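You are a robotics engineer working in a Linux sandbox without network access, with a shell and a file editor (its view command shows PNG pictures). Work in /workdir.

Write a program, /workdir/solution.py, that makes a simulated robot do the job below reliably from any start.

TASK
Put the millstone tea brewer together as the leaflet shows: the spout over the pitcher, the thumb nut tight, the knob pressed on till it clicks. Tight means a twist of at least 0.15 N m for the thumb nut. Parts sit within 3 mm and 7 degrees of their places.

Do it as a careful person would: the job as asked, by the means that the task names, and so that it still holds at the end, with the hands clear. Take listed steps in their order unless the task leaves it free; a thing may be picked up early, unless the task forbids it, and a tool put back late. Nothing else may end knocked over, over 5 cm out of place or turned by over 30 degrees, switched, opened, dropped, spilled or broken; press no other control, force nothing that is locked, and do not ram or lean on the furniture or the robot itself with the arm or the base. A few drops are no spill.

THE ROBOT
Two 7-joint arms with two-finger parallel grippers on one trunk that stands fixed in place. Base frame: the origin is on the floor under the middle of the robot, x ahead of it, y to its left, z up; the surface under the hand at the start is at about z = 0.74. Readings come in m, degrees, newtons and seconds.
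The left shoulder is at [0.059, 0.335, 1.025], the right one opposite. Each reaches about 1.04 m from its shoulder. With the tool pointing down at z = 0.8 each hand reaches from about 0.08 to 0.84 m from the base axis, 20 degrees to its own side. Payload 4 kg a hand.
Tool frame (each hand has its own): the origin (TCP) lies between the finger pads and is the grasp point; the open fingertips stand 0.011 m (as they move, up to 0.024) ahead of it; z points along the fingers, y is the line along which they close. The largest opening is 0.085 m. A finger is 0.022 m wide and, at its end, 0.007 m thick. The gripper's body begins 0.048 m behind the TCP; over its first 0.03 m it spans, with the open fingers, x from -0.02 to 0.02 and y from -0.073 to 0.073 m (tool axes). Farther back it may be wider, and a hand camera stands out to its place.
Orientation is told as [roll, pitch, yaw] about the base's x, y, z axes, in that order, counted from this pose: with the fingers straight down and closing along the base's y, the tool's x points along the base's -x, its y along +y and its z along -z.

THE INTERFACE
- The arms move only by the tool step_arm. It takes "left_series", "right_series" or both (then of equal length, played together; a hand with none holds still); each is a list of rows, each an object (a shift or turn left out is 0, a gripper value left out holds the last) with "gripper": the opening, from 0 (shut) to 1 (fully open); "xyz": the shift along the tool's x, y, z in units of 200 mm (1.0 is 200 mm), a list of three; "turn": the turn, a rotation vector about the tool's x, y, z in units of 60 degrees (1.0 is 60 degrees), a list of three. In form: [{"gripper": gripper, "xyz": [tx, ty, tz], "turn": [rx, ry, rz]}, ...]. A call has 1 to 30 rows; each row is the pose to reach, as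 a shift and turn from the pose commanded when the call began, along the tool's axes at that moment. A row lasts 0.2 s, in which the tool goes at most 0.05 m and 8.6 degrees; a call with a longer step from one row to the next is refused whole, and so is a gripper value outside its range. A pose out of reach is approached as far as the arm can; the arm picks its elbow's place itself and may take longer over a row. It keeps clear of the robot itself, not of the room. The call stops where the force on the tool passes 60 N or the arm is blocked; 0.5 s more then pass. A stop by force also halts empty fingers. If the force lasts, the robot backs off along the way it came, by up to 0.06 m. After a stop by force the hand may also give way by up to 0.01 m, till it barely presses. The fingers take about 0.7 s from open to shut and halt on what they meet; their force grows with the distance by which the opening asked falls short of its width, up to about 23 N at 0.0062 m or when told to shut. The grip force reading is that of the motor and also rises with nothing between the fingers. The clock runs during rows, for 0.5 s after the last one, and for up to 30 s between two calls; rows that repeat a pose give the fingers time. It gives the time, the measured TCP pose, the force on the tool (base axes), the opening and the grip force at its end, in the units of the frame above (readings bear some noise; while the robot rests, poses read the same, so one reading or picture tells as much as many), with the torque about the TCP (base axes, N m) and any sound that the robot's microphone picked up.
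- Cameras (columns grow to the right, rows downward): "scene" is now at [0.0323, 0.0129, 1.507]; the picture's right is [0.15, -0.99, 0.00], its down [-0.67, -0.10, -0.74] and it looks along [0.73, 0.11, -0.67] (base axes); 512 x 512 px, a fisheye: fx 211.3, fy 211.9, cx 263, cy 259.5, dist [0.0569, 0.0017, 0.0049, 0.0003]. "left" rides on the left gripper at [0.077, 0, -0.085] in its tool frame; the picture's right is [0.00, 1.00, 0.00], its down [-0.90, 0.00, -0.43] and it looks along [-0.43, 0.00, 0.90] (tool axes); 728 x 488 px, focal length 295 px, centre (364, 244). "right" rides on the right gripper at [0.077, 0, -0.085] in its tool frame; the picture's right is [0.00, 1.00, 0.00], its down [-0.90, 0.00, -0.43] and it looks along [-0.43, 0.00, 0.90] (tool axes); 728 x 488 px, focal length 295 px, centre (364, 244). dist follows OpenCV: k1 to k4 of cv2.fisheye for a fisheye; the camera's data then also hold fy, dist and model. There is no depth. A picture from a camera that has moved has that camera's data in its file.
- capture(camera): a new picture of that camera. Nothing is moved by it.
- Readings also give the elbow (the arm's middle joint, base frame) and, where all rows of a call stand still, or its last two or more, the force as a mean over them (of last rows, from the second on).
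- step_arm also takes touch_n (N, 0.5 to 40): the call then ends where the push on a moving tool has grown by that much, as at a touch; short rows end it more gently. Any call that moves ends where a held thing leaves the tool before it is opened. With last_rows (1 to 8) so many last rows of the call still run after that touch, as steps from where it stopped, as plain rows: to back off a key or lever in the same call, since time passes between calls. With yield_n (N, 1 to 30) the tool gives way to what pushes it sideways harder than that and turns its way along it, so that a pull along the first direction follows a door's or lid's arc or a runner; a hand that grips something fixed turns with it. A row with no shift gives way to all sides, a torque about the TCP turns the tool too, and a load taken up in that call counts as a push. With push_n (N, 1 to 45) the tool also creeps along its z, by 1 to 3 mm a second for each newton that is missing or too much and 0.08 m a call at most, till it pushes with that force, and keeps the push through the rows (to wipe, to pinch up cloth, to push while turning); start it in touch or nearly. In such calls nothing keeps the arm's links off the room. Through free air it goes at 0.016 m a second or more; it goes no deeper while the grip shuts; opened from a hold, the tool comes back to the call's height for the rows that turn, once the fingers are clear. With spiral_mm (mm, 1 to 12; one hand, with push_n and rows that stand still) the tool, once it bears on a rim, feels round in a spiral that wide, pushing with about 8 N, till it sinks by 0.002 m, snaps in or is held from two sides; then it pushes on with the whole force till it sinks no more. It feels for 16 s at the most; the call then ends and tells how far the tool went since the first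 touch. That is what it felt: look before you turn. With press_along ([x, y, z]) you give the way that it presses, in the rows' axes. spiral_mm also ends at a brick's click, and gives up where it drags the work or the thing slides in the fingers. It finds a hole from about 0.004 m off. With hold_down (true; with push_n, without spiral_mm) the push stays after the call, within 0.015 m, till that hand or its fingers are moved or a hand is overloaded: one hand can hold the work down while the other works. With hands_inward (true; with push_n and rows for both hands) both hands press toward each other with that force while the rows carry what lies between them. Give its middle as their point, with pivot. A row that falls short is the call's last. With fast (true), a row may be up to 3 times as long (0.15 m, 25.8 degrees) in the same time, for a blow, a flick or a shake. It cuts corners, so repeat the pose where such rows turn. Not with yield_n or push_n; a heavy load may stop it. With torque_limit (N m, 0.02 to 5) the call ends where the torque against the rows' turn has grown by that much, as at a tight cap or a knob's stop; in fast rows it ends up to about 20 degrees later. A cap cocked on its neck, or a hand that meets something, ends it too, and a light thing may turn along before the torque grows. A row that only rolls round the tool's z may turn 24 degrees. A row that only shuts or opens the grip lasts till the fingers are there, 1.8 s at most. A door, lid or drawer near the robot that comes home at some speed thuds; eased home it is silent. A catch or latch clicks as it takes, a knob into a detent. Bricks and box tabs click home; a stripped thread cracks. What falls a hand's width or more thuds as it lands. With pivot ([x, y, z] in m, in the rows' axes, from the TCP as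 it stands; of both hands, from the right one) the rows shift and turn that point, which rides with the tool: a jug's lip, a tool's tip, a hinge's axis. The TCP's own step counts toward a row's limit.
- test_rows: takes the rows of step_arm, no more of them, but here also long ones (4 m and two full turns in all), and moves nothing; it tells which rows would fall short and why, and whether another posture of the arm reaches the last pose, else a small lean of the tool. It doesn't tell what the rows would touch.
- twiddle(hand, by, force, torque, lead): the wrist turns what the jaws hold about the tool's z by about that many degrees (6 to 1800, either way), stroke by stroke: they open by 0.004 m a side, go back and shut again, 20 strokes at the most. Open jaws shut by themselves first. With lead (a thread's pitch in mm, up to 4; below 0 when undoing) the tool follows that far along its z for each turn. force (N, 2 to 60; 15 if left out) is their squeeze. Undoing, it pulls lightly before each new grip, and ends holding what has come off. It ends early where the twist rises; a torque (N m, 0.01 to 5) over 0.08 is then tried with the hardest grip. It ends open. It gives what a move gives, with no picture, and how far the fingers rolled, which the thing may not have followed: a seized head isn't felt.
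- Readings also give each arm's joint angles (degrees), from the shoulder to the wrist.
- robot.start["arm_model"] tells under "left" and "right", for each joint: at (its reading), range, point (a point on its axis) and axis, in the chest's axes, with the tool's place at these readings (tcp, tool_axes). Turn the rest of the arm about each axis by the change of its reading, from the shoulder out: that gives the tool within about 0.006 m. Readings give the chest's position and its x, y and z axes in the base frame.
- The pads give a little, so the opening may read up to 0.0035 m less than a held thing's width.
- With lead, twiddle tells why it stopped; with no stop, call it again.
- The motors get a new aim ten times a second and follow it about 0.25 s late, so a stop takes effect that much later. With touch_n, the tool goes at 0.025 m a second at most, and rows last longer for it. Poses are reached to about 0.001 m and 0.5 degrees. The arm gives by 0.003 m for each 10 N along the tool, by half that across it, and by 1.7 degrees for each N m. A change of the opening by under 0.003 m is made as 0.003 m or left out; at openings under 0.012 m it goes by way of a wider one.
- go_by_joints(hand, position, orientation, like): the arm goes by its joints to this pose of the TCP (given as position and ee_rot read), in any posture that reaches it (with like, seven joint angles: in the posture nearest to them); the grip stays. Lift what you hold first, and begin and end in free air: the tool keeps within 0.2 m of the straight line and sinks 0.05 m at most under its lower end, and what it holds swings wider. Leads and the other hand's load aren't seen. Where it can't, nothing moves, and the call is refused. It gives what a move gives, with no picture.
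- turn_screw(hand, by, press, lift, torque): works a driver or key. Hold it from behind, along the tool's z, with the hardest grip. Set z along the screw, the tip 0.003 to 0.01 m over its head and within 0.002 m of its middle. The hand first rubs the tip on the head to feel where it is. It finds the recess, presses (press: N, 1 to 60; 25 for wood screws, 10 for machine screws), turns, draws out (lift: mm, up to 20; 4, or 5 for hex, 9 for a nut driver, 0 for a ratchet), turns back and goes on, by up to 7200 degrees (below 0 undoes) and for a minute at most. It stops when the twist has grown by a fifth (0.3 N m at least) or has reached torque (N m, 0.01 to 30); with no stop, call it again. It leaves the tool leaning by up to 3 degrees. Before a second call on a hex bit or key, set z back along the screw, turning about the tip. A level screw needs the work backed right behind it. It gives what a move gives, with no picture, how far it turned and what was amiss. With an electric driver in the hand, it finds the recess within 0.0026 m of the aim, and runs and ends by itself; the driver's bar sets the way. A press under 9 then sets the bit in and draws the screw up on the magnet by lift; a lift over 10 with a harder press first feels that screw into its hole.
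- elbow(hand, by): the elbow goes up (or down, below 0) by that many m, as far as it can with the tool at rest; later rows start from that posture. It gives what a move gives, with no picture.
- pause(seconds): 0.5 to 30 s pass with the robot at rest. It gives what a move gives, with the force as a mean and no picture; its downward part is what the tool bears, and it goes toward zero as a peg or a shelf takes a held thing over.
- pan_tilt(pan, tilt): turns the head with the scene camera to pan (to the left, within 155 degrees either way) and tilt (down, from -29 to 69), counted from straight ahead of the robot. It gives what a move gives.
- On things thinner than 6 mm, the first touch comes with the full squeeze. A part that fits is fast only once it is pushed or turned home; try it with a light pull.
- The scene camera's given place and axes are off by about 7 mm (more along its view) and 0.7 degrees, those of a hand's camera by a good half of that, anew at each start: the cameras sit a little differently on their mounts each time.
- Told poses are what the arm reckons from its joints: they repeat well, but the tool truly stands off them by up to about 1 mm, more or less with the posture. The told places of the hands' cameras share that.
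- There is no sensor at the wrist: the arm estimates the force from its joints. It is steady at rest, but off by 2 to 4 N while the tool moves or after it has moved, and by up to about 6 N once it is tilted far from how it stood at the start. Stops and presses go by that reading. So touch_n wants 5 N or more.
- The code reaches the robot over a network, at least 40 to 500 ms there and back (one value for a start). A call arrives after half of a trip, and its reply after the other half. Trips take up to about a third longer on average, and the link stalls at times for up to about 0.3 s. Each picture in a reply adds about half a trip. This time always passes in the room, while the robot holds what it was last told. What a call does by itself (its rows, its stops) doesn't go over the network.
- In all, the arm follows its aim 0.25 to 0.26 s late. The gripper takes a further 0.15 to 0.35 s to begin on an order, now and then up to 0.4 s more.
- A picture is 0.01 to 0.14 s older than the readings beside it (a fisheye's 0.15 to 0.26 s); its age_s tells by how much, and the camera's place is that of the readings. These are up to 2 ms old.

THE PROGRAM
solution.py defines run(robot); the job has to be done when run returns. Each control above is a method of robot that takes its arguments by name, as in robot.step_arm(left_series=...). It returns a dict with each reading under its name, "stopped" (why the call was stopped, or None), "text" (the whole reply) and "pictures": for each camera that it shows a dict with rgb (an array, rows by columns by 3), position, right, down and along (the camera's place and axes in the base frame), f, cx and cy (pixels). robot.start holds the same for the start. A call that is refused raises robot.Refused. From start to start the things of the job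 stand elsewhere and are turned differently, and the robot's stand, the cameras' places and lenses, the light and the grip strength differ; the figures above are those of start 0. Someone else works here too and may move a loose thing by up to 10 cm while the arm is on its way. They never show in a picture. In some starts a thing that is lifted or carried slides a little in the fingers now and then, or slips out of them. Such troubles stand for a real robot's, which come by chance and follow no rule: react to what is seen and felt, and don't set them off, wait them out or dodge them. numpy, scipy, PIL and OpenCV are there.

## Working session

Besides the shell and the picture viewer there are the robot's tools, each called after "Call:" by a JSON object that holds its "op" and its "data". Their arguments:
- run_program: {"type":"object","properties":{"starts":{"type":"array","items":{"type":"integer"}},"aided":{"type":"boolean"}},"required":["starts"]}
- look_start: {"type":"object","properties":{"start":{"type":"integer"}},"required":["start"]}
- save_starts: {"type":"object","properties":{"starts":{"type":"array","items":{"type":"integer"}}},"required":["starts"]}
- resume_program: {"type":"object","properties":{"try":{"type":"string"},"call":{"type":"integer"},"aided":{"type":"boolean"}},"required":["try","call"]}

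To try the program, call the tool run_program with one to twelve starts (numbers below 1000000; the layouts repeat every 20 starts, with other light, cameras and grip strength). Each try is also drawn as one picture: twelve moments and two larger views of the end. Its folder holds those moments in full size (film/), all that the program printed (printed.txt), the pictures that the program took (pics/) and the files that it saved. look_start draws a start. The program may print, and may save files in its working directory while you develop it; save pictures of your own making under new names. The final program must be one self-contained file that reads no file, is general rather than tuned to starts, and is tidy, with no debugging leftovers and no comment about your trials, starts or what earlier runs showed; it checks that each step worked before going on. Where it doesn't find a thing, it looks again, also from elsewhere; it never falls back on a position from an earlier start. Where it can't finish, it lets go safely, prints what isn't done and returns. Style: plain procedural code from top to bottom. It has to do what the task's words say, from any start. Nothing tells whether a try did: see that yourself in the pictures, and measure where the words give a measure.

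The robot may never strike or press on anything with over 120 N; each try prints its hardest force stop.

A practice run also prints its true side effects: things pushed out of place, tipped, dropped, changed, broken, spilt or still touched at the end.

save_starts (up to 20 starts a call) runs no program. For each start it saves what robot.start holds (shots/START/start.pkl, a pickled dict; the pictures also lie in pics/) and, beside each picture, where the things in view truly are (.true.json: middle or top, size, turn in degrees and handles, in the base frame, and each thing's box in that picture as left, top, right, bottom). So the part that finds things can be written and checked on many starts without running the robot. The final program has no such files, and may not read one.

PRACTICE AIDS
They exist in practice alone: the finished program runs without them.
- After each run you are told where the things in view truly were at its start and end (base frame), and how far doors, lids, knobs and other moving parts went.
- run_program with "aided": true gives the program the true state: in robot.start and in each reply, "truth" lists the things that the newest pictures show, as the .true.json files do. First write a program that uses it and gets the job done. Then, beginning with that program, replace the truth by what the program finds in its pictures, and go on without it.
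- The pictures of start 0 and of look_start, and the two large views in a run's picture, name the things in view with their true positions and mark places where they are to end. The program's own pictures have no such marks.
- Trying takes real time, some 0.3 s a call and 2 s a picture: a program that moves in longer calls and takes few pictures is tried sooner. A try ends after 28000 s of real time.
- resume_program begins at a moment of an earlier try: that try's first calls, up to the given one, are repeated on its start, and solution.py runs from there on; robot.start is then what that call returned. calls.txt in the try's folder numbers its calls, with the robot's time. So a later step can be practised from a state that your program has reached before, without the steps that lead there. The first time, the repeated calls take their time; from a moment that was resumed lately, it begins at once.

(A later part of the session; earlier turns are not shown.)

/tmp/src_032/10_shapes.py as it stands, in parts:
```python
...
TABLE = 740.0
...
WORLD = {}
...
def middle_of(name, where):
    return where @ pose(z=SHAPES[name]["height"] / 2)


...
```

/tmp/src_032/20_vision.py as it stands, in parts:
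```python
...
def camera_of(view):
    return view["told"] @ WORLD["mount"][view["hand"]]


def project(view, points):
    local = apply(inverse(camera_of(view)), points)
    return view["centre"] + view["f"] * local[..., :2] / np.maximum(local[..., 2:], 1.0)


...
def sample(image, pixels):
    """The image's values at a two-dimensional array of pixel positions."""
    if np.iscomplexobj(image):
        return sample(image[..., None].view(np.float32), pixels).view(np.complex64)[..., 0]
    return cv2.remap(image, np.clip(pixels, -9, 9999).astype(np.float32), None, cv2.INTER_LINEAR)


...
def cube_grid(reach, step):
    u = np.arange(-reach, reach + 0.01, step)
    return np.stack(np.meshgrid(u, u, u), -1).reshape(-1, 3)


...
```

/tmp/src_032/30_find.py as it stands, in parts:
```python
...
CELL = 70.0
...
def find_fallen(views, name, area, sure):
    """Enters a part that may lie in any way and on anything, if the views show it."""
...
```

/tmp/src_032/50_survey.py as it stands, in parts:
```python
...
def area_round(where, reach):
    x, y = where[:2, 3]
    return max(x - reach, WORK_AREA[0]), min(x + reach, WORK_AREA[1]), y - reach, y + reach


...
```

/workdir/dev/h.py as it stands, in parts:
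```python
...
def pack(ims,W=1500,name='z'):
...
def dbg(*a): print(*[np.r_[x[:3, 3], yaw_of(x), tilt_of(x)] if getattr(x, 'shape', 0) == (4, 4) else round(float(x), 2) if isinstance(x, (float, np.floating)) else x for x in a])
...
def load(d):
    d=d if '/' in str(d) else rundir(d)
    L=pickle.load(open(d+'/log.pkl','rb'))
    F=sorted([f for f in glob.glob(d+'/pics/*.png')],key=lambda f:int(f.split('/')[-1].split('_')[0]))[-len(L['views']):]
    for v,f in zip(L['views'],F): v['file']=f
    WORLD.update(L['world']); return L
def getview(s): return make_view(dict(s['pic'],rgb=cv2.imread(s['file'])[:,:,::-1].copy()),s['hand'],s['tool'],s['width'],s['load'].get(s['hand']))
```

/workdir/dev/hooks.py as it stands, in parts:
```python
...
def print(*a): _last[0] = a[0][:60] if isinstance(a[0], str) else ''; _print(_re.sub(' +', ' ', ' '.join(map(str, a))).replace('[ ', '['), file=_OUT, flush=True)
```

```bash
cd /workdir && sed -n '/^SHAPES = /,$p' src/10_shapes.py | head -190; cat dev/ed.py; cat dev/sum2.sh
```

```text
SHAPES = {
    "base": dict(colour="dark", period=360, boxes=[(-109.8, 109.8, -49.8, 49.8, 1.7, 18)],
                 pockets=[(SOCKET_X - 13, SOCKET_X + 13, -13, 13, 8, 18)],
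                 bores=[(PITCHER_X, 26, 14, 18), (CUP_X, 18.5, 14, 18)]),
    "holder": dict(colour="brass", period=180, boxes=[(-62, 62, -20, 20, 0, 18)], pegs=[(-50, 50, -3, 3, 18, 34)]),
    "pillar": dict(colour="wood", period=90, creases=True,
                   profile=[(0, 10), (21, 10), (21, 15), (17, 22), (18.7, 41), (17.1, 62), (21, 68),
                            (21, 74), (2.9, 74), (2.9, 94.8), (1.9, 96), (0, 96)],
                   boxes=[(-12, 12, -12, 12, 0, 11), (-8, 8, -8, 8, 74, 78.5)]),
    "pitcher": dict(colour="dark", period=360, lip=True,
                    profile=[(0, 0), (22, 0), (24, 2), (25.2, 9), (25.4, 20), (24.4, 35), (23.9, 42), (24.7, 48),
                             (22, 48), (22, 4), (0, 4)]),
    "cup": dict(colour="white", period=0,
                profile=[(0, 0), (12.5, 0), (13, 2), (17, 4), (20.7, 9), (22, 15), (22, 21), (24, 26.3),
                         (22.8, 28), (20.5, 27), (19, 20), (18, 11), (11, 5), (0, 5)]),
    "bed": dict(colour="grey", period=360,
                profile=[(0, 0), (44.5, 0.6), (45.5, 4), (45.4, 20), (41.9, 19.6), (41.5, 6.2), (0, 6.2)],
                boxes=[(43, 69.6, -8.8, 8.8, 3, 6), (43, 67.8, -8.8, -6.2, 5, 13), (43, 67.8, 6.2, 8.8, 5, 13)],
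                pockets=[(-8.3, 8.3, -8.3, 8.3, 0, 6.2), (40, 46, -6, 6, 6, 20.1), (40, 46, -8, 8, 13.1, 20.1)]),
    "washer": dict(colour="white", period=0, ends_alike=True,
                   profile=[(3.4, 0), (14.4, 0), (14.5, 4.3), (3.4, 5.1)]),
    "nut": dict(colour="brass", period=0, ends_alike=True,
                profile=[(3.2, 0), (12.9, 0.8), (12.9, 12.9), (3.2, 13.2)]),
    "bowl": dict(colour="grey", period=360,
                 profile=[(0, 22), (16, 22), (16, 0), (30, 0.4), (29.8, 61.6), (25.3, 62), (24, 60.3), (24, 27),
                          (0, 27)],
                 boxes=[(27, 53, -8, 8, 39, 53.7)], bores=[(LUG_X, 3.8, 39, 53.7)]),
    "basket": dict(colour="grey", period=0,
                   profile=[(0, 0), (22, 0), (23, 2.5), (23, 28.3), (28.3, 28.3), (28.1, 37.1), (21, 37), (21, 2),
                            (0, 2)]),
    "lid": dict(colour="grey", period=0,
                profile=[(0, 0), (19.5, 0), (19.5, 7.5), (29, 7.5), (29, 15.2), (3, 16.5), (2.9, 24), (0, 24)]),
    "handle": dict(colour="wood", period=0,
                   profile=[(0, 0), (3.2, 0.4), (3.3, 13.7), (6.7, 13.7), (6.7, 17), (5.9, 20.5), (7.4, 43), (7, 50),
                            (4.2, 53.3), (0, 53.3)]),
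    "knob": dict(colour="wood", period=0,
                 profile=[(0, 9), (3.3, 9), (3.3, 0), (7.7, 0), (7.7, 6), (10, 11.5), (9.9, 15.7), (6.9, 20),
                          (0, 20)]),
}
LIP_RADIUS, LIP_SPREAD = 23.4, 28.0
RASTER = 8

# For each part: what it goes on, its seat there, how deep it enters, how high on it the fingertips go,
# and its width between the pads. "girths" are the heights at which leaning fingers can take it, "wall" is
# the radius of a wall that it is taken by, "shun" the angle that the pads keep from its lip, spout or lug,
# and "proud" how high it rests before it is screwed or pressed home.
FITS = {
    "pillar": dict(on="base", seat=pose(SOCKET_X, 0, 8), depth=10, tips=52, width=41.0, girths=[71, 13]),
    "pitcher": dict(on="base", seat=pose(PITCHER_X, 0, 14, -90), depth=4, tips=14, width=48.6, girths=[22], shun=45),
    "cup": dict(on="base", seat=pose(CUP_X, 0, 14), depth=4, tips=12, width=47.6, girths=[26]),
    "bed": dict(on="pillar", seat=pose(z=74), depth=22, tips=8, width=5.6, girths=[], wall=43.5, shun=60),
    "washer": dict(on="bed", seat=pose(z=6), depth=16, tips=-0.8, width=28.7, girths=[3.5]),
    "nut": dict(on="washer", seat=pose(z=5), depth=11, tips=2, width=25.7, girths=[9], proud=6.1),
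    "bowl": dict(on="nut", seat=pose(z=-5, yaw=180), depth=18, tips=36, width=59.7, girths=[42, 26, 12], shun=50),
    "basket": dict(on="bowl", seat=pose(z=34), depth=28, tips=29.3, width=56.2, girths=[33]),
    "lid": dict(on="basket", seat=pose(z=30), depth=7.5, tips=8.5, width=57.5, girths=[11.5]),
    "handle": dict(on="bowl", seat=pose(LUG_X, 0, 40), depth=13.7, tips=32, width=14.2, girths=[43]),
    "knob": dict(on="lid", seat=pose(z=16), depth=8, tips=6, width=19.6, girths=[13.5], proud=1.2),
}


def in_box(x, y, z, box):
    return (x >= box[0]) & (x <= box[1]) & (y >= box[2]) & (y <= box[3]) & (z >= box[4]) & (z <= box[5])


def in_solid(shape, points):
    solid = np.zeros(points.shape[:-1], bool)
    x, y, z = np.ascontiguousarray(np.moveaxis(points, -1, 0), np.float32)
    if "section" in shape:
        rows, cols = shape["section"].shape
        row = np.clip(np.floor(z * RASTER).astype(int) + 1, 0, rows - 1)
        solid = shape["section"][row, np.minimum((np.hypot(x, y) * RASTER).astype(int), cols - 1)]
    for box in shape.get("boxes", ()):
        solid |= in_box(x, y, z, box)
    for box in shape.get("pockets", ()):
        solid &= ~in_box(x, y, z, box)
    for centre, radius, low, high in shape.get("bores", ()):
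        solid &= ~((np.hypot(x - centre, y) < radius) & (z >= low) & (z <= high))
    return solid


def circle(radius, z, x=0.0):
    """Points and tangents round a level circle."""
    a = np.linspace(0, 2 * np.pi, 4 * int(max(5, radius)), endpoint=False)
    return np.c_[x + radius * np.cos(a), radius * np.sin(a), z + 0 * a, -np.sin(a), np.cos(a), 0 * a]


def corners(box):
    return np.array([(x, y, z) for x in box[0:2] for y in box[2:4] for z in box[4:6]], float)


def line(a, b):
    """Points and tangents along a straight edge, short of its ends."""
    length = np.linalg.norm(b - a)
    count = int(np.clip(length, 1, 50))
    points = a + np.linspace(0, 1, count + 2)[1:-1, None] * (b - a)
    return np.c_[points, np.tile((b - a) / length, (count, 1))]


def plan_points(area, z, step):
    x, y = np.meshgrid(np.arange(area[0], area[1], step), np.arange(area[2], area[3], step))
    return np.dstack([x, y, np.full(x.shape, z)])


def box_edges(box):
    c = corners(box)
    return [line(c[i], c[i | bit]) for i in range(8) for bit in (1, 2, 4) if not i & bit]


def facings(profile):
    """For each stretch of a profile, the angle of its normal above the level (radians)."""
    out, up = np.diff(profile, axis=0).T
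    return np.arctan2(-out, up)


def flank(profile):
    """Samples (r, z, normal r, normal z) of a turned surface."""
    samples = []
    for a, b, facing in zip(profile, profile[1:], facings(profile)):
        count = int(np.ceil(np.linalg.norm(b - a) / 1.5))
        samples += [(*(a + (b - a) * (k + 0.5) / count), np.cos(facing), np.sin(facing)) for k in range(count)]
    return np.array(samples)


def soft_bends(profile):
    """Points round the soft bends of a turned surface, their tangents, and the normals on either side."""
    rows = [np.zeros((0, 12))]
    for (r, z), before, after in zip(profile[1:], facings(profile), facings(profile)[1:]):
        if 0 < after - before < 0.6:
            ring = circle(r, z)
            sides = [ring[:, :3] * [1, 1, 0] * np.cos(t) / r + [0, 0, np.sin(t)] for t in (before, after)]
            rows.append(np.hstack([ring, *sides]))
    return np.hsplit(np.vstack(rows), 4)


def lip_bulge(angle):
    return 3.7 * np.clip(1 - np.abs(angle) / LIP_SPREAD, 0, 1) ** 1.5


def drawn_out(points):
    """The points with the top rim drawn out to a pouring lip on the +x side."""
    bulge = lip_bulge(np.angle(points @ [1, 1j, 0], deg=True)) * (points[:, 2] > points[:, 2].max() - 1)
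    return points + bulge[:, None] * unit(points * [1, 1, 0])


def prepare_shape(shape):
    """Adds the section, the flank, the sharp convex edges and the bounds to a shape."""
    edges = [e for box in shape.get("boxes", []) + shape.get("pockets", []) for e in box_edges(box)]
    edges += [circle(r, z, x) for x, r, *heights in shape.get("bores", ()) for z in heights]
    if "profile" in shape:
        profile = np.array(shape["profile"], float)
        section = np.zeros((profile.max(0)[::-1] * RASTER + 4).astype(int), np.uint8)
        cv2.fillPoly(section, [np.round(profile * RASTER + [0, 1]).astype(np.int32)], 1)
        shape.update(section=section > 0, flank=flank(profile), bends=soft_bends(profile))
        edges += [circle(r, z) for r, z in profile if r > 0]
    points, tangents = np.hsplit(np.vstack(edges), 2)
    u = unit(np.cross(tangents, [0.31, 0.47, 0.83]))
    a = np.linspace(0, 2 * np.pi, 48, endpoint=False)[:, None, None]
    around = np.cos(a) * u + np.sin(a) * np.cross(tangents, u)
    filled = in_solid(shape, points + 0.9 * around)
    share = filled.mean(0)
    sharp = (share > 0.1) & ((share < 0.44) | shape.get("creases", False) & (abs(share - 0.75) < 0.08))
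    outward = -unit((around * filled[..., None]).sum(0))
    if "lip" in shape:
        points, ahead = (drawn_out(p) for p in (points, points + 0.1 * tangents))
        tangents = unit(ahead - points)
    tops = [plan_points(box, box[5], 9.0).reshape(-1, 3) for box in shape.get("boxes", []) + shape.get("pegs", [])]
    shape.update(points=points[sharp], tangents=tangents[sharp], outward=outward[sharp], hull=points,
                 cloud=np.vstack([points[::2], *tops]),
                 bounds=np.c_[points.min(0), points.max(0)].ravel(),
                 height=points[:, 2].max(), radius=np.hypot(points[:, 0], points[:, 1]).max())


def middle_of(name, where):
    return where @ pose(z=SHAPES[name]["height"] / 2)


def turned_over(name, where):
    return where @ pose(z=SHAPES[name]["height"], pitch=180)


# ---------------------------------------------------------------- the gripper's shape

def reach_of_tips(width):
    """How far the fingertips stand ahead of the TCP at this opening."""
    return np.sqrt(57.15 ** 2 - (width / 2 - 4.9) ** 2) - 32.7


def finger_boxes(width):
    """Boxes round the pads, their carriers and the links, in the tool frame."""
def sub(f,*pairs):
    import glob
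    f=glob.glob(f'/workdir/src/{f}*.py')[0] if '/' not in f else f
    s=open(f).read()
    for a,b in zip(pairs[::2],pairs[1::2]):
        assert s.count(a)==1,(s.count(a),a)
        s=s.replace(a,b)
    open(f,'w').write(s)
def fn(f,name,text):
    import glob,re
    f=glob.glob(f'/workdir/src/{f}*.py')[0]
    s=open(f).read()
    m=re.search(r'^def '+name+r'\(.*?(?=\n\n\n|\n*\Z)',s,re.S|re.M); assert m,name
    s=s[:m.start()]+text.strip('\n')+s[m.end():] if text.strip() else s[:m.start()].rstrip('\n')+s[m.end():]
    open(f,'w').write(s)
def cut(f,name):
    import glob,re
    p=glob.glob(f'/workdir/src/{f}*.py')[0]; s=open(p).read()
    m=re.search(r'^def '+name+r'\(.*?(?=\n\n\n|\n*\Z)',s,re.S|re.M); assert m,name
    rest=s[m.end():]
    open(p,'w').write(s[:m.start()]+rest.lstrip('\n') if rest.strip() else s[:m.start()].rstrip('\n')+'\n')
    return m.group(0)
def put(f,before,text):
    import glob
    p=glob.glob(f'/workdir/src/{f}*.py')[0]; s=open(p).read()
    if before is None: s=s.rstrip('\n')+'\n\n\n'+text.strip('\n')+'\n'
    else:
        k=s.index('\ndef '+before+'(')+1; s=s[:k]+text.strip('\n')+'\n\n\n'+s[k:]
    open(p,'w').write(s)
#!/bin/bash
# drops and troubles of a batch
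for d in $(ls -d /workdir/runs/$1_* | sort -V); do echo -n "== ${d##*_} "; grep -h "again\|LIES\|Stopped\|Error" $d/dbg.txt | sed -e 's/; trying again//; s/^#[0-9]* v[0-9]* LIES T://; s/the //g; s/ from where it is//; s/ from fingers//; s/ y-\?[0-9]* t/ t/' | uniq -c | sed 's/^ *1 //; s/^ *//' | cut -c1-${2:-70} | tr '\n' ';'; echo; done
```

```bash
cd /workdir && cat dev/hooks.py; cat dev/drop_main.py; ls runs | tail -30; ls runs/032*17*/ 
```

```text
# ======== development hooks
import pickle as _pk, time as _time, traceback as _tb
np.set_printoptions(suppress=True, linewidth=200, precision=1)
_LOG = dict(views=[], calls=[], marks=[])
_TRUTH = {}
def _truth(r):
    for t in r.get('truth') or []:
        n = t['name'].split()[-1]
        if n in SHAPES and 'size' in t: _TRUTH[n] = t
_call = call
def call(control, **a):
    r = _call(control, **a); _truth(r); _LOG['n'] = _LOG.get('n', 0) + 1
    if control == 'test_rows':
        if 'short' in r['text']: print('   #%d' % _LOG['n'], 'TEST', r['text'][:150])
        return r
    extra = [l for l in r['text'].split('\n') if not l.startswith(('left_', 'right_', 'chest', 'head', 'clock', 'left joints', 'right joints'))]
    _LOG['calls'].append((_LOG['n'], control, {k: v for k, v in a.items() if 'series' not in k}, {k: v for k, v in r.items() if k not in ('pictures',)}))
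    if extra:
        h = WORLD['working'] or 'left'
        print('   #%d' % _LOG['n'], control, {k: v for k, v in a.items() if 'series' not in k}, r[h + '_position'], r[h + '_wrist_force'], r[h + '_wrist_torque'], r[h + '_grip_width'], ' | '.join(extra).replace("; the commanded pose now lies on the row's line, as far along as the tool got", '').replace('the force on the tool changed by as much as was asked', 'touch'))
    return r
def look(hand):
    call("pause", seconds=0.5)
    r = WORLD["robot"].capture(camera=hand); _truth(r); _LOG['n'] += 1
    pic = r["pictures"][hand]
    _LOG['views'].append(dict(n=_LOG['n'], pic={k: v for k, v in pic.items() if k != 'rgb'}, hand=hand, tool=tool_of(hand), width=width_of(hand), truth=r.get('truth'),
        tag='<'.join(f.name for f in _tb.extract_stack()[-2:-5:-1]), things=dict(WORLD['things']), load={h: dict(l) for h, l in WORLD['load'].items()}, mount=dict(WORLD['mount']), done=list(WORLD['done'])))
    return make_view(pic, hand, tool_of(hand), width_of(hand), WORLD["load"].get(hand))
def dbg(*a):
    print('#%d v%d' % (_LOG.get('n', 0), len(_LOG['views']) - 1), *[np.r_[x[:3, 3], yaw_of(x), tilt_of(x)] if getattr(x, 'shape', 0) == (4, 4) else round(float(x), 2) if isinstance(x, (float, np.floating)) else x for x in a])
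def tr(*names):
    return ' '.join('T:%s %s y%.0f t%.0f' % (n, np.round(1000*np.r_[t['centre'][:2], t['foot_top_z'][0]]).astype(int), t['yaw'], t['tilt']) for n in names for t in [_TRUTH.get(n)] if t)
def te(n, w):
    t = _TRUTH.get(n)
    if not t: return ''
    b = SHAPES[n]['bounds']
    return 'TE %s t%.0f y%.0f' % (1000 * np.array(t['centre']) - apply(w, (b[0::2] + b[1::2]) / 2 * [n != 'pitcher', 1, 1]), t['tilt'], wrap(t['yaw'] - yaw_of(w), SHAPES[n]['period'] or 1e-3))
def mark(tag):
    _LOG['marks'].append((tag, _LOG.get('n', 0), _pk.dumps({k: v for k, v in WORLD.items() if k not in ('robot', 'last')}))); dbg('MARK', tag, WORLD['last']['clock'])
def _judge():
    T = {n: pose(1000 * t['centre'][0], 1000 * t['centre'][1], 1000 * t['foot_top_z'][0], t['yaw']) @ pose(x=-{'bed': 12.4, 'bowl': 11.5}.get(n, 0)) for n, t in _TRUTH.items()}
    if 'base' not in T: return ''
    N, bad = {'base': T['base']}, []
    for n in PARTS:
        N[n] = seat_of(n, N); e = offset(N[n], T[n])[:3]; y = wrap(yaw_of(T[n]) - yaw_of(N[n]), SHAPES[n]['period'] or 1e-3)
        if np.linalg.norm(e) > 2.3 or abs(y) > 4.5 or _TRUTH[n]['tilt'] > 3: bad.append('%s %s y%.0f t%.0f' % (n, e, y, _TRUTH[n]['tilt']))
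    return 'JUDGE ' + ('; '.join(bad[:4]) or 'ok')
_run = run
def run(robot):
    _truth(robot.start); t = _time.time()
    try: _run(robot)
    except Exception as e: print(_tb.format_exc()); _print('EXC', repr(e))
    finally:
        _LOG['world'] = {k: v for k, v in WORLD.items() if k not in ('robot', 'last')}
        _pk.dump(_LOG, open('log.pkl', 'wb')); _OUT.close(); _print('real', round(_time.time() - t), 'cpu', round(_time.process_time()), 'done', len(WORLD['done']), _last[0], _judge())
_OUT = open('dbg.txt', 'w'); _print = print
import re as _re
_last = ['']
def print(*a): _last[0] = a[0][:60] if isinstance(a[0], str) else ''; _print(_re.sub(' +', ' ', ' '.join(map(str, a))).replace('[ ', '['), file=_OUT, flush=True)


_follow = follow
_DROP = {}
def follow(hand, poses, openings=None, **options):
    load = WORLD["load"].get(hand)
    if "rng" not in _DROP:
        rng = _DROP["rng"] = np.random.default_rng(int(abs(sum(WORLD["robot"].start["left_position"]) * 1e4) + WORLD["robot"].start["pictures"]["left"]["rgb"].sum() // 100000))
        _DROP["todo"] = {n: rng.integers(1, 26) for n in rng.choice(DROP_PARTS, DROP_COUNT, replace=False)}
        dbg("DROPS", _DROP["todo"])
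    if load and load["name"] in _DROP["todo"] and not openings and not options:
        name = load["name"]; k = _DROP["todo"][name]
        if k < len(poses) or any(f.name == "bring" for f in _tb.extract_stack()):
            del _DROP["todo"][name]; k = min(k, len(poses) - 1)
            way = (poses + [poses[-1]] * 4)[:k + 3]
            if k > 18: _follow(hand, way[:k - 6]); way = way[k - 6:]; k = 6
            _follow(hand, way, [0] * k + [load["width"] + 9] * 3)
            dbg("DROPPED", name, held_pose(hand))
            if name == "bed" or held_pose(hand)[2, 3] > 0:
                r = call("pause", seconds=1.0); dbg("LIES", tr(name))
                t = _TRUTH.get(name)
                if t and t["foot_top_z"][1] * 1000 > tool_of(hand)[2, 3] - 26:
                    WORLD["shut"][hand] = False; note_fall(hand); raise Trouble(f"the {name} slipped from the fingers")
            return _follow(hand, [tool_of(hand)] * 2, [0, 0])
        _DROP["todo"][name] -= len(poses)
    return _follow(hand, poses, openings, **options)
DROP_PARTS, DROP_COUNT = PARTS, 3
024_start104
024_start105
024_start106
024_start107
024_start108
024_start109
024_start110
024_start111
025_start101
025_start102
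025_start103
025_start104
026_start102
027_start102
028_start103
029_start103
030_start103
031_start103
032_start12
032_start13
032_start14
032_start15
032_start16
032_start17
032_start18
032_start19
032_start20
032_start21
032_start22
032_start23
calls.txt
dbg.txt
film
film.png
log.pkl
pics
printed.txt
solution.py
```

```bash
cd /workdir && cat > dev/t43.py <<'E'
import sys,pickle,glob,numpy as np
np.set_printoptions(suppress=True,precision=1,linewidth=200)
for a in sys.argv[1:]:
    r,s=a.split('_'); L=pickle.load(open(f'runs/{r}_start{s}/log.pkl','rb'))
    T={}; last=None
    marks={n:t for t,n,_ in L['marks']}
    print('==',a)
    for i,v in enumerate(L['views']):
        for t in v['truth'] or []:
            if 'size' in t: T[t['name'].split()[-1]]=t
        if 'nut' in v['done']:
            b=T['base']; y=np.radians(b['yaw']); R=np.array([[np.cos(y),np.sin(y)],[-np.sin(y),np.cos(y)]])
            o=np.array(b['centre'][:2])*1000-64*R[0]
            out=[]
            for n in ('pillar','bowl','basket','lid','knob'):
                t=T[n]; c=np.array(t['centre'][:2])*1000
                if n=='bowl': c=c-11.5*np.array([np.cos(np.radians(t['yaw'])),np.sin(np.radians(t['yaw']))])
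                e=R@(c-o)
                out.append('%s %s'%(n[:3],e) if np.abs(e).max()<8 else '')
            line=' '.join(out)
            if line!=last: print(v['n'],v['done'][-1],v['tag'][-22:],line)
            last=line
E
python3 dev/t43.py 032_17 032_13 032_15 032_18
```

```text
== 032_17
448 nut w_from_above<reach_for pil [0. 0.]    
637 nut om<view_from_hover<aim pil [0. 0.] bow [-0.5  1. ]   
643 nut insert<advance<mount pil [0. 1.] bow [-0.5  0. ]   
647 nut inspect<advance<mount pil [0. 0.] bow [-0.5  0. ]   
674 bowl om<view_from_hover<aim pil [0. 0.] bow [-0.5  0. ] bas [1. 1.]  
680 bowl insert<advance<mount pil [0. 0.] bow [-0.5  0. ] bas [0. 1.]  
711 basket om<view_from_hover<aim pil [0. 0.] bow [-0.5  0. ] bas [0. 1.] lid [1. 2.] 
717 basket insert<advance<mount pil [0. 1.] bow [-0.5  0. ] bas [0. 1.] lid [1. 1.] 
721 basket inspect<advance<mount pil [0. 0.] bow [-0.5  0. ] bas [0. 1.] lid [1. 1.] 
757 lid insert<advance<mount pil [-1.  0.] bow [-2.5  1.4] bas [-3.  2.] lid [-3.  3.] 
761 lid inspect<advance<mount pil [0. 0.] bow [0.5 0.4] bas [0. 2.] lid [1. 2.] 
788 handle om<view_from_hover<aim pil [0. 0.] bow [0.5 0.4] bas [0. 2.] lid [1. 2.] kno [1. 1.]
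794 handle insert<advance<mount pil [0. 0.] bow [0.5 0.4] bas [1. 2.] lid [2. 3.] kno [2. 3.]
809 handle inspect<advance<mount pil [0. 0.] bow [0.5 1.4] bas [1. 2.] lid [2. 3.] kno [2. 3.]
== 032_13
388 nut w_from_above<reach_for pil [-0.1  0.4]    
408 nut om<view_from_hover<aim pil [-0.1  0.4] bow [1.4 0.9]   
414 nut insert<advance<mount pil [-0.1  0.4] bow [-0.6  1. ]   
418 nut inspect<advance<mount pil [-0.1  0.4] bow [-0.6 -0. ]   
499 bowl om<view_from_hover<aim pil [-0.1  0.4] bow [-0.6 -0. ] bas [-0.1  0.4]  
592 basket om<view_from_hover<aim pil [-0.1  0.4] bow [-0.6 -0. ] bas [-0.1  0.4] lid [-0.1  0.4] 
667 handle om<view_from_hover<aim pil [-0.1  0.4] bow [-0.6 -0. ] bas [-0.1  0.4] lid [-0.1  0.4] kno [-0.1  0.4]
673 handle insert<advance<mount pil [-0.1  0.4] bow [-0.6 -0. ] bas [-0.1  0.4] lid [-0.1  0.4] kno [-0.   1.4]
688 handle inspect<advance<mount pil [-0.1  0.4] bow [-0.6 -0. ] bas [-0.1  0.4] lid [-0.   1.4] kno [-0.   1.4]
== 032_15
432 nut w_from_above<reach_for pil [-0.  -0.2]    
452 nut om<view_from_hover<aim pil [-0.  -0.2] bow [0.4 0.4]   
599 bowl om<view_from_hover<aim pil [-0.  -0.2] bow [0.4 0.4] bas [-0.1  0.8]  
605 bowl insert<advance<mount pil [-0.  -0.2] bow [0.4 0.2] bas [-0.1  0.8]  
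689 basket om<view_from_hover<aim pil [-0.  -0.2] bow [0.4 0.2] bas [-0.1  0.8] lid [-0.  -0.2] 
695 basket insert<advance<mount pil [-0.  -0.2] bow [0.4 0.4] bas [-0.1  0.8] lid [-0.  -0.2] 
735 lid insert<advance<mount pil [-1.  -0.3] bow [-1.6  0.5] bas [-2.1  0.7] lid [-3.  -0.3] 
739 lid inspect<advance<mount pil [-0.  -0.2] bow [0.4 0.6] bas [-0.  -0.2] lid [-0.  -0.2] 
766 handle om<view_from_hover<aim pil [-0.  -0.2] bow [0.4 0.6] bas [-0.  -0.2] lid [-0.  -0.2] kno [-0.1  0.8]
772 handle insert<advance<mount pil [-0.  -0.2] bow [0.4 0.6] bas [-0.1  0.8] lid [-0.  -0.2] kno [0.9 0.8]
776 handle inspect<advance<mount pil [-0.  -0.2] bow [0.4 0.6] bas [-0.1  0.8] lid [-0.  -0.2] kno [ 1.  -0.2]
787 handle inspect<advance<mount pil [-0.  -0.2] bow [0.4 0.6] bas [-0.1  0.8] lid [-0.  -0.2] kno [-0.  -0.2]
== 032_18
429 nut w_from_above<reach_for pil [-0.1  0.8]    
501 nut om<view_from_hover<aim pil [-0.1  0.8] bow [0.4 1.2]   
507 nut insert<advance<mount pil [-0.1  0.8] bow [-0.6  0.3]   
511 nut inspect<advance<mount pil [-0.1  0.8] bow [0.4 0.4]   
538 bowl om<view_from_hover<aim pil [-0.1  0.8] bow [0.4 0.4] bas [-0.1  0.8]  
544 bowl insert<advance<mount pil [-0.1  0.8] bow [0.4 0.4] bas [-0.  -0.2]  
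577 basket om<view_from_hover<aim pil [-0.1  0.8] bow [0.4 0.4] bas [-0.  -0.2] lid [0.9 0.8] 
583 basket insert<advance<mount pil [-0.1  0.8] bow [0.4 0.4] bas [-0.  -0.2] lid [-0.  -0.2] 
620 lid insert<advance<mount pil [-0.1  0.8] bow [0.4 0.6] bas [-0.  -0.2] lid [-0.  -0.2] 
624 lid inspect<advance<mount pil [-0.1  0.8] bow [0.4 0.4] bas [-0.  -0.2] lid [-0.  -0.2] 
651 handle om<view_from_hover<aim pil [-0.1  0.8] bow [0.4 0.4] bas [-0.  -0.2] lid [-0.  -0.2] kno [-0.1  0.8]
673 handle inspect<advance<mount pil [-0.1  0.8] bow [0.4 0.4] bas [-0.1  0.8] lid [0.9 0.8] kno [0.9 0.8]
```

```bash
cd /workdir && cat dev/h.py; cat dev/t42.py; grep -n "fallen\|LIES\|again\|Stopped" runs/032_start14/dbg.txt | tail -12; grep -n "fallen\|LIES\|again\|Stopped" runs/032_start12/dbg.txt | tail -8
```

```text
import glob,pickle,time,sys
for f in sorted(glob.glob('/workdir/src/*.py')): exec(compile(open(f).read(),f,'exec'))
np.set_printoptions(suppress=True,linewidth=200,precision=2)
for s in SHAPES.values(): prepare_shape(s)
WORLD['mount']={h:np.eye(4) for h in HANDS}
def truth_poses(T):
    out={}
    for t in T or []:
        n=t['name'].split()[-1]
        if t['name'] in('carton leaflet',) or 'size' not in t or n not in list(SHAPES)+['leaflet']: continue
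        out[n]=pose(t['centre'][0]*1000,t['centre'][1]*1000,t['foot_top_z'][0]*1000,t['yaw'])@pose(x=-{'bed':12.4,'bowl':11.5}.get(n,0))
    return out
def shot_view(s):
    m=np.eye(4); m[:3,:3]=s['pose'][1]; m[:3,3]=s['pose'][0]*1000
    return make_view(s['pic'],s['hand'],m,s['width']*1000)
def overlay(view,things,others={},k=3,size=None,pad=12):
    O=[(n,)+outline(view,n,w,{**others,**things}) for n,w in things.items()]
    px=np.vstack([project(view,apply(w,SHAPES[n]['hull'])) for n,w in things.items()])
    lo=np.clip(px.min(0)-pad,0,[700,460]).astype(int); hi=np.clip(px.max(0)+pad,lo+20,[728,488]).astype(int)
    if size: k=size/max(hi-lo)
    m=cv2.resize((255*(view['rgb'][lo[1]:hi[1],lo[0]:hi[0],::-1]/255)**.75).astype('u1'),None,fx=k,fy=k,interpolation=cv2.INTER_CUBIC)
    for n,P,N in O:
        if not len(P): continue
        p=project(view,P); a=agreement(view,p[None],N)[0]
        for q,g in zip(p,a): cv2.circle(m,tuple(np.round(((q-lo+.5)*k-.5)*8).astype(int).tolist()),6 if k>1.5 else 1,(0,255,0) if g>.4 else (0,0,255),-1,cv2.LINE_8,3)
    return m[::-1,::-1].copy()
def pack(ims,W=1500,name='z'):
    rows=[[]]
    for m in ims:
        if sum(q.shape[1] for q in rows[-1])+m.shape[1]>W: rows.append([])
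        rows[-1].append(m)
    out=[]
    for r in rows:
        o=np.zeros((max(q.shape[0] for q in r),W,3),'u1'); x=0
        for q in r: o[:q.shape[0],x:x+q.shape[1]]=q; x+=q.shape[1]
        out.append(o)
    cv2.imwrite(f'/workdir/pics/{name}.png',np.vstack(out))
def dbg(*a): print(*[np.r_[x[:3, 3], yaw_of(x), tilt_of(x)] if getattr(x, 'shape', 0) == (4, 4) else round(float(x), 2) if isinstance(x, (float, np.floating)) else x for x in a])
def rundir(k): return glob.glob(f'/workdir/runs/{int(k):03d}_*')[0]
def load(d):
    d=d if '/' in str(d) else rundir(d)
    L=pickle.load(open(d+'/log.pkl','rb'))
    F=sorted([f for f in glob.glob(d+'/pics/*.png')],key=lambda f:int(f.split('/')[-1].split('_')[0]))[-len(L['views']):]
    for v,f in zip(L['views'],F): v['file']=f
    WORLD.update(L['world']); return L
def getview(s): return make_view(dict(s['pic'],rgb=cv2.imread(s['file'])[:,:,::-1].copy()),s['hand'],s['tool'],s['width'],s['load'].get(s['hand']))
exec(open('/workdir/dev/h.py').read())
# t42 run name firstview lastview
ims=[]
for a in sys.argv[1:]:
    d,name,k0,k1=a.split(':'); L=load('runs/'+d.replace('_','_start')); S=L['views'][int(k0):int(k1)+1]
    WORLD.update(things=dict(S[-1]['things']),mount=S[-1]['mount'],done=S[-1]['done']); views=[getview(s) for s in S]
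    t=[t for s in S for t in s['truth'] if t['name'].endswith(name)][-1]; c=1000*np.array(t['centre']); print(a,c,t['tilt'],[s['tool'][:3,3].round() for s in S],list(WORLD['things']))
    for v in views:
        p=project(v,c).astype(int); m=cv2.copyMakeBorder(v['rgb'][:,:,::-1].astype('u1'),500,500,500,500,0); p=np.clip(p,-300,900)+500
        ims.append(cv2.resize(m[p[1]-90:p[1]+90,p[0]-90:p[0]+90],(360,360)))
    t0=time.time(); find_fallen(views,name,area_round(pose(*c),34),0.3); print(time.time()-t0)
pack(ims)
90:#321 v55 fallen cup [564.4 -126.3 801.7 -178.1 169.2] 0.37 0.26
91:#337 v59 fallen cup [564.5 -87.1 815.8 147.1 89.1] 0.25 0.22
92:#361 v65 fallen cup [345. -289.9 740.2 -13.2 2.5] 0.54 0.26
93:#377 v69 fallen cup [359.7 -288.8 743.2 -90.8 28.3] 0.25 0.21
94:#404 v75 fallen cup [345. -290.2 740.4 102. 2. ] 0.52 0.37
95:#420 v79 fallen cup [345.6 -291.6 739.8 -9.6 0.6] 0.58 0.34
117:#514 v98 LIES T:washer [412 42 828] y86 t0
118:the washer slipped from the fingers; trying again
120:#533 v102 fallen washer [412.7 41.5 832.2 -108. 176.8] 0.58 0.62
122:#573 v112 fallen washer [412.7 41.5 832.3 -106.6 174.9] 0.58 0.56
124:#615 v122 fallen washer [412.7 41.6 832.4 159.8 178.1] 0.53 0.54
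125:Stopped: the washer is nowhere in sight
88:#427 v86 fallen bowl [338.2 -100.6 808. 12.4 159.7] 0.51 0.38
89:#443 v90 fallen bowl [338.7 -99.4 808.1 13.2 159. ] 0.43 0.37
90:#459 v94 fallen lid [303.4 -139. 739.1 15.3 4.6] 0.51 0.27
91:#475 v98 fallen lid [303.2 -138.6 740.2 -51.8 2.8] 0.5 0.29
96:#515 v106 fallen bowl [381.8 -344.4 852.2 126.6 151.9] 0.07 0.13
98:#540 v112 fallen bowl [470.7 -395.8 767.9 0.6 89.8] 0.21 0.22
100:#566 v118 fallen bowl [478.7 -415.9 766.5 -134. 64.4] 0.2 0.21
101:Stopped: the bowl is nowhere in sight
```

```bash
cd /workdir && cat > dev/t44.py <<'E'
exec(open('/workdir/dev/h.py').read())
L=load('runs/032_start14'); S=L['views'][103:107]
WORLD.update(things=dict(S[-1]['things']),mount=S[-1]['mount'],done=S[-1]['done']); views=[getview(s) for s in S]
print([s['tag'] for s in S])
m=middle_of('washer',WORLD['things']['washer']); print(m[:3,3], TABLE)
_s=sightings
def sightings(views,name,centre,top):
    r=_s(views,name,centre,top); print(centre,top,len(r),[sample(v["free"], project(v, centre + cube_grid(CELL / 2, 2.5)[None])).mean() for v in views]); return r
_i=is_sunk
def is_sunk(name,where,things,play):
    r=_i(name,where,things,play)
    if play==5: dbg(where,r)
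    return r
find_fallen(views,'washer',area_round(m,CELL/2-1),0.3)
E
python3 dev/t44.py | cut -c1-150 | tail -66
```

```text
['look_from<look_over<look_round', 'look_from<look_over<look_round', 'look_from<look_over<look_round', 'look_from<look_over<look_round']
[412.78  41.53 830.47] 740.0
[ 415.18   45.67  812.21 -120.    150.  ] True
[414.49  45.2  811.8  -95.29 135.  ] True
[414.73  46.   811.8   31.76 135.  ] True
[ 418.01   44.54  808.2  -105.88   45.  ] True
[416.57  44.44 812.46  25.71 165.  ] True
[415.64  46.14 807.79  30.    30.  ] True
[415.99  44.44 812.46 -25.71 165.  ] True
[412.57  48.87 808.2   42.35  45.  ] True
[ 414.88   44.4   807.79 -120.     30.  ] True
[ 414.67   45.84  811.8  -116.47  135.  ] True
[414.88  44.4  812.21  60.   150.  ] True
[418.08  45.2  808.2  -84.71  45.  ] True
[415.22  46.45 811.8   52.94 135.  ] True
[415.76  45.45 807.54  51.43  15.  ] True
[416.92  43.93 812.21  30.   150.  ] True
[416.28  41.26 812.21  -0.   150.  ] True
[ 416.28   45.03  812.55 -180.    180.  ] True
[415.01  45.03 812.21 -90.   150.  ] True
[ 415.76   45.45  812.46 -128.57  165.  ] True
[416.28  45.69 807.54  -0.    15.  ] True
[412.17  45.84 808.2   63.53  45.  ] True
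[412.68  45.67 807.79  60.    30.  ] True
[416.28  43.81 807.79  -0.    30.  ] True
[416.61  45.76 811.8   10.59 135.  ] True
[415.63  46.72 808.2   21.18  45.  ] True
[412.51  45.03 807.79  90.    30.  ] True
[ 414.42   43.93  807.79 -150.     30.  ] True
[414.55  44.54 811.8  -74.12 135.  ] True
[414.42  44.89 812.46  77.14 165.  ] True
[417.56  45.03 807.79 -90.    30.  ] True
[413.78  42.53 775.  ] 844.0000028307929 0 [np.float32(1.0), np.float32(1.0), np.float32(1.0), np.float32(1.0)]
[413.78  41.26 827.21  -0.   150.  ] True
[413.78  43.81 822.79  -0.    30.  ] True
[414.42  41.43 827.21  30.   150.  ] True
[413.14  43.64 822.79  30.    30.  ] True
[413.14  41.43 827.21 -30.   150.  ] True
[414.42  43.64 822.79 -30.    30.  ] True
[414.42  42.39 827.46  77.14 165.  ] True
[412.68  41.9  827.21 -60.   150.  ] True
[413.26  42.95 822.54  51.43  15.  ] True
[414.07  41.94 827.46  25.71 165.  ] True
[414.88  43.17 822.79 -60.    30.  ] True
[412.51  42.53 827.21 -90.   150.  ] True
[ 413.78   43.81  827.21 -180.    150.  ] True
[415.06  42.53 822.79 -90.    30.  ] True
[412.68  43.17 822.79  60.    30.  ] True
[ 413.14   43.64  827.21 -150.    150.  ] True
[414.88  41.9  827.21  60.   150.  ] True
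[413.78  41.26 822.79 180.    30.  ] True
[ 413.78   43.19  827.46 -180.    165.  ] True
[413.78  43.19 822.54  -0.    15.  ] True
[413.49  41.94 827.46 -25.71 165.  ] True
[414.11  43.26 831.8   10.59 135.  ] True
[ 413.26   42.95  827.46 -128.57  165.  ] True
[413.78  44.34 823.2   -0.    45.  ] True
[413.13  44.22 823.2   21.18  45.  ] True
[ 412.68   43.17  827.21 -120.    150.  ] True
[412.72  41.45 829.3   52.94 135.  ] True
[414.3   42.95 827.46 128.57 165.  ] True
[413.14  42.39 827.46 -77.14 165.  ] True
[ 414.88   41.9   822.79 -120.     30.  ] True
[413.78  42.53 845.  ] 844.0000028307929 0 [np.float32(1.0), np.float32(1.0), np.float32(1.0), np.float32(1.0)]
```

```bash
cd /workdir && cat > dev/t44.py <<'E'
exec(open('/workdir/dev/h.py').read())
L=load('runs/032_start12'); S=L['views'][103:int(sys.argv[1])]
WORLD.update(things=dict(S[-1]['things']),mount=S[-1]['mount'],done=S[-1]['done']); views=[getview(s) for s in S]
t=[t for s in S for t in s['truth'] if t['name'].endswith('bowl')][-1]; c=1000*np.array(t['centre']); print(c,t['tilt'],[s['tool'][:3,3].round() for s in S])
print([[t['centre'] for t in s['truth'] if t['name'].endswith('bowl')] for s in L['views'][100:]])
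_s=sightings
def sightings(views,name,centre,top):
    r=_s(views,name,centre,top)
    if r: print(centre,top,len(r),round(r[0][0],2),middle_of(name,r[0][1])[:3,3])
    return r
find_fallen(views,'bowl',area_round(WORLD['things']['base'],450),0.3)
E
python3 dev/t44.py 113| cut -c1-750 | tail -66; sed -n 84,100p runs/032_start12/dbg.txt | cut -c1-200
```

```text
[ 605.   -223.48  775.  ] 905.5400481555513 10 0.08 [ 622.5  -188.48  782.5 ]
[ 605.   -223.48  845.  ] 905.5400481555513 10 0.06 [ 637.5  -235.98  825.  ]
[ 605.   -223.48  915.  ] 905.5400481555513 10 0.05 [ 637.5  -250.98  910.  ]
[ 675.   -223.48  845.  ] 912.156804647856 10 0.05 [ 645.   -243.48  860.  ]
[ 185.   -153.48  775.  ] 740.0 10 0.06 [ 152.5  -143.48  772.5 ]
[ 255.   -153.48  775.  ] 764.0000000009654 10 0.05 [ 242.5  -185.98  780.  ]
[ 325.   -153.48  775.  ] 764.0000000009654 4 0.06 [ 315.   -140.98  772.5 ]
[ 395.   -153.48  775.  ] 781.9999919909022 10 0.04 [ 422.5  -188.48  780.  ]
[ 395.   -153.48  845.  ] 781.9999919909022 10 0.05 [ 365.   -168.48  817.5 ]
[ 465.   -153.48  775.  ] 782.0000205093045 10 0.07 [ 460.   -118.48  777.5 ]
[ 465.   -153.48  845.  ] 782.0000205093045 10 0.04 [ 460.   -118.48  810.  ]
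[ 535.   -153.48  775.  ] 758.0015292488902 10 0.03 [ 527.5  -120.98  770.  ]
[ 605.   -153.48  775.  ] 905.5400481555513 10 0.07 [ 620.   -163.48  782.5 ]
[ 605.   -153.48  845.  ] 905.5400481555513 10 0.08 [ 630.   -158.48  815.  ]
[185.   -83.48 775.  ] 740.0 10 0.06 [157.5  -78.48 777.5 ]
[255.   -83.48 775.  ] 793.4069091795966 10 0.04 [ 240.   -108.48  777.5 ]
[255.   -83.48 845.  ] 793.4069091795966 10 0.03 [280.   -48.48 827.5 ]
[325.   -83.48 775.  ] 793.4069091795966 10 0.05 [ 315.   -118.48  782.5 ]
[325.   -83.48 845.  ] 793.4069091795966 10 0.04 [357.5  -55.98 812.5 ]
[395.   -83.48 775.  ] 827.9999235492654 4 0.05 [427.5  -83.48 795.  ]
[395.   -83.48 845.  ] 827.9999235492654 10 0.04 [395.   -80.98 855.  ]
[465.   -83.48 775.  ] 827.9999235492654 3 0.06 [440.   -90.98 782.5 ]
[465.   -83.48 845.  ] 827.9999235492654 10 0.04 [442.5  -98.48 812.5 ]
[535.   -83.48 775.  ] 758.0015292488902 10 0.04 [560.   -53.48 785.  ]
[605.   -83.48 775.  ] 905.5400481555513 10 0.07 [620.   -63.48 797.5 ]
[605.   -83.48 845.  ] 905.5400481555513 10 0.08 [622.5  -63.48 815.  ]
[185.   -13.48 775.  ] 740.0 10 0.05 [157.5  -38.48 777.5 ]
[255.   -13.48 775.  ] 793.4068391712049 10 0.05 [230.    21.52 767.5 ]
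[255.   -13.48 845.  ] 793.4068391712049 10 0.05 [285.   -48.48 815.  ]
[325.   -13.48 775.  ] 793.4068391712049 10 0.04 [325.   -40.98 772.5 ]
[325.   -13.48 845.  ] 793.4068391712049 10 0.04 [340.   -38.48 812.5 ]
[395.   -13.48 775.  ] 846.2000003739075 10 0.05 [420.   -43.48 797.5 ]
[395.   -13.48 845.  ] 846.2000003739075 10 0.03 [395.     9.02 822.5 ]
[465.   -13.48 775.  ] 846.2000003739075 3 0.04 [460.   -30.98 782.5 ]
[465.   -13.48 845.  ] 846.2000003739075 10 0.04 [467.5  -33.48 825.  ]
[535.   -13.48 775.  ] 841.9999350344241 10 0.03 [527.5  -43.48 767.5 ]
[535.   -13.48 845.  ] 841.9999350344241 10 0.05 [522.5  -35.98 810.  ]
[605.   -13.48 775.  ] 905.5400481555513 10 0.07 [610.   -28.48 795.  ]
[605.   -13.48 845.  ] 905.5400481555513 10 0.08 [627.5  -48.48 815.  ]
[255.    56.52 775.  ] 758.0080014895995 10 0.07 [242.5   21.52 782.5 ]
[325.    56.52 775.  ] 774.0073554061328 10 0.04 [322.5   64.02 805.  ]
[395.    56.52 845.  ] 846.2000003739075 1 0.05 [402.5   79.02 815.  ]
[465.    56.52 845.  ] 846.2000003739075 3 0.04 [432.5   59.02 855.  ]
[535.    56.52 775.  ] 841.9999854049385 10 0.03 [557.5   54.02 782.5 ]
[535.    56.52 845.  ] 841.9999854049385 10 0.05 [520.    59.02 810.  ]
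[605.    56.52 775.  ] 905.5400481555513 10 0.07 [617.5   39.02 792.5 ]
[255.   126.52 775.  ] 740.0 10 0.05 [282.5  111.52 785.  ]
[325.   126.52 775.  ] 758.0079841890498 10 0.03 [310.   114.02 777.5 ]
[395.   126.52 775.  ] 842.0000849379215 10 0.05 [395.   139.02 805.  ]
[395.   126.52 845.  ] 842.0000849379215 10 0.05 [385.   111.52 860.  ]
[465.   126.52 775.  ] 842.0000849379215 10 0.04 [447.5  111.52 780.  ]
[465.   126.52 845.  ] 842.0000849379215 10 0.05 [477.5  141.52 825.  ]
[535.   126.52 775.  ] 841.9999854049385 10 0.03 [512.5  104.02 800.  ]
[535.   126.52 845.  ] 841.9999854049385 10 0.07 [555.   109.02 840.  ]
[605.   126.52 775.  ] 905.5400481555513 10 0.07 [597.5  156.52 790.  ]
[255.   196.52 775.  ] 740.0 10 0.05 [267.5  174.02 775.  ]
[325.   196.52 775.  ] 740.0 10 0.04 [355.   221.52 775.  ]
[395.   196.52 775.  ] 740.0 10 0.04 [397.5  181.52 785.  ]
[465.   196.52 775.  ] 760.0 10 0.05 [435.   176.52 795.  ]
[535.   196.52 775.  ] 740.0 10 0.05 [530.   161.52 780.  ]
[605.   196.52 775.  ] 905.5400481555513 10 0.09 [610.   166.52 787.5 ]
[255.   266.52 775.  ] 740.0 10 0.04 [270.   289.02 772.5 ]
[325.   266.52 775.  ] 740.0 10 0.07 [302.5  286.52 775.  ]
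[395.   266.52 775.  ] 740.0 10 0.06 [377.5  286.52 777.5 ]
[465.   266.52 775.  ] 740.0 10 0.06 [465.   289.02 772.5 ]
fallen bowl [ 470.68 -395.78  767.85    0.59   89.79] 0.21 0.22
#407 v82 DROPPED bowl [412. -39.7 859.9 71.2 0.1]
#408 v82 LIES T:bowl [320 -109 736] y-171 t159
the bowl slipped from the fingers; trying again
#427 v86 inspect bowl [-0.5 -0.7 17.8 -0.8 0.5 -0.6] 0.03 TE [-120.1 -165.5 -93.6] t159 y98
#427 v86 fallen bowl [338.2 -100.6 808. 12.4 159.7] 0.51 0.38
#443 v90 fallen bowl [338.7 -99.4 808.1 13.2 159. ] 0.43 0.37
#459 v94 fallen lid [303.4 -139. 739.1 15.3 4.6] 0.51 0.27
#475 v98 fallen lid [303.2 -138.6 740.2 -51.8 2.8] 0.5 0.29
#483 v100 relocate bowl [338.9 -99.2 808.3 13.2 159. ] 0.59 [0.2 0.1 -0. ] TE [-0.6 0.3 0.4] t159 y176
#489 v101 grip bowl 59.1 [-0.4 -0.2 0.9 0.1 0.2 0.5] [-0. 0.4 -0.1 0.6 1.1 -0.7] 0.32 [332.9 -106. 804.2 48. 147. ]
#495 v102 check bowl 59.1 [-0.3 -0.3 -0.2 -0.1 -1.4 0.7] 2.98 0.3 0.46 TE [-0.7 -0.4 0.7] t85 y81
#515 v106 inspect bowl [0.2 0.5 17.6 0.1 -0. 0. ] 0.13 TE [-24.4 -273.2 -100.6] t91 y51
#515 v106 fallen bowl [381.8 -344.4 852.2 126.6 151.9] 0.07 0.13
#540 v112 inspect bowl [0.2 0.5 18.3 0.9 -0. -0.1] 0.03 TE [-24.4 -272.8 -101.4] t91 y51
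#540 v112 fallen bowl [470.7 -395.8 767.9 0.6 89.8] 0.21 0.22
#566 v118 inspect bowl [-0.4 0. -0.3 -0. 0.5 9.9] 0.06 TE [-22.6 -272.1 -82.7] t91 y41
#566 v118 fallen bowl [478.7 -415.9 766.5 -134. 64.4] 0.2 0.21
```

```bash
cd /workdir && cat > dev/t44.py <<'E'
exec(open('/workdir/dev/h.py').read())
L=load('runs/032_start12'); S=L['views'][103:int(sys.argv[1])]
WORLD.update(things=dict(S[-1]['things']),mount=S[-1]['mount'],done=S[-1]['done']); views=[getview(s) for s in S]
t=[t for s in S for t in s['truth'] if t['name'].endswith('bowl')][-1]; c=1000*np.array(t['centre']); print(c,t['tilt'],[s['tool'][:3,3].round() for s in S])
print([[t['centre'] for t in s['truth'] if t['name'].endswith('bowl')] for s in L['views'][101:108]])
_s=sightings; R=[]
def sightings(views,name,centre,top):
    r=_s(views,name,centre,top)
    if r: R.append((round(r[0][0],3),middle_of(name,r[0][1])[:3,3],len([v for v in views if np.linalg.norm(camera_of(v)[:3, 3] - centre) < 450 and sample(v["free"], project(v, centre + cube_grid(CELL / 2, 2.5)[None])).mean() > 0.3])))
    return r
find_fallen(views,'bowl',area_round(WORLD['things']['base'],450),0.3)
for r in sorted(R,key=lambda r:-r[0])[:12]: print(r)
print([r for r in R if np.linalg.norm(r[1]-c)<30])
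pack([cv2.resize(v['rgb'][:,:,::-1].astype('u1'),None,fx=.68,fy=.68) for v in views[:3]])
E
python3 dev/t44.py 107| cut -c1-750 | tail -66; python3 dev/t44.py 113| cut -c1-750 | tail -14
```

```text
[ 416. -216.  776.] 91 [array([ 466., -185.,  955.]), array([ 460., -184.,  955.]), array([ 439., -190.,  956.]), array([ 443., -212.,  955.])]
[[[0.32, -0.109, 0.783]], [[0.429, -0.219, 0.802]], [[0.416, -0.216, 0.776]], [[0.416, -0.216, 0.776]], [[0.416, -0.216, 0.776]], [[0.416, -0.216, 0.776]], [[0.416, -0.216, 0.776]]]
fallen bowl [ 478.4  -423.96  763.4   164.26   56.56] 0.21 0.21
(np.float32(0.167), array([ 440.  , -398.48,  767.5 ]), 3)
(np.float32(0.153), array([ 347.5 , -375.98,  777.5 ]), 3)
(np.float32(0.138), array([ 312.5 , -425.98,  770.  ]), 3)
(np.float32(0.137), array([ 440.  , -410.98,  780.  ]), 2)
(np.float32(0.135), array([ 430.  , -398.48,  767.5 ]), 3)
(np.float32(0.13), array([ 415.  , -430.98,  770.  ]), 3)
(np.float32(0.127), array([ 445.  , -370.98,  830.  ]), 2)
(np.float32(0.118), array([ 370.  , -355.98,  822.5 ]), 3)
(np.float32(0.115), array([ 430.  , -218.48,  772.5 ]), 4)
(np.float32(0.109), array([ 425.  , -220.98,  767.5 ]), 4)
(np.float32(0.108), array([ 330.  , -278.48,  767.5 ]), 4)
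(np.float32(0.107), array([ 360.  , -355.98,  810.  ]), 3)
[(np.float32(0.109), array([ 425.  , -220.98,  767.5 ]), 4), (np.float32(0.115), array([ 430.  , -218.48,  772.5 ]), 4)]
Still running in the background as job /tmp/bash_jobs.1000/2dd82499140d (pid 8610).
```

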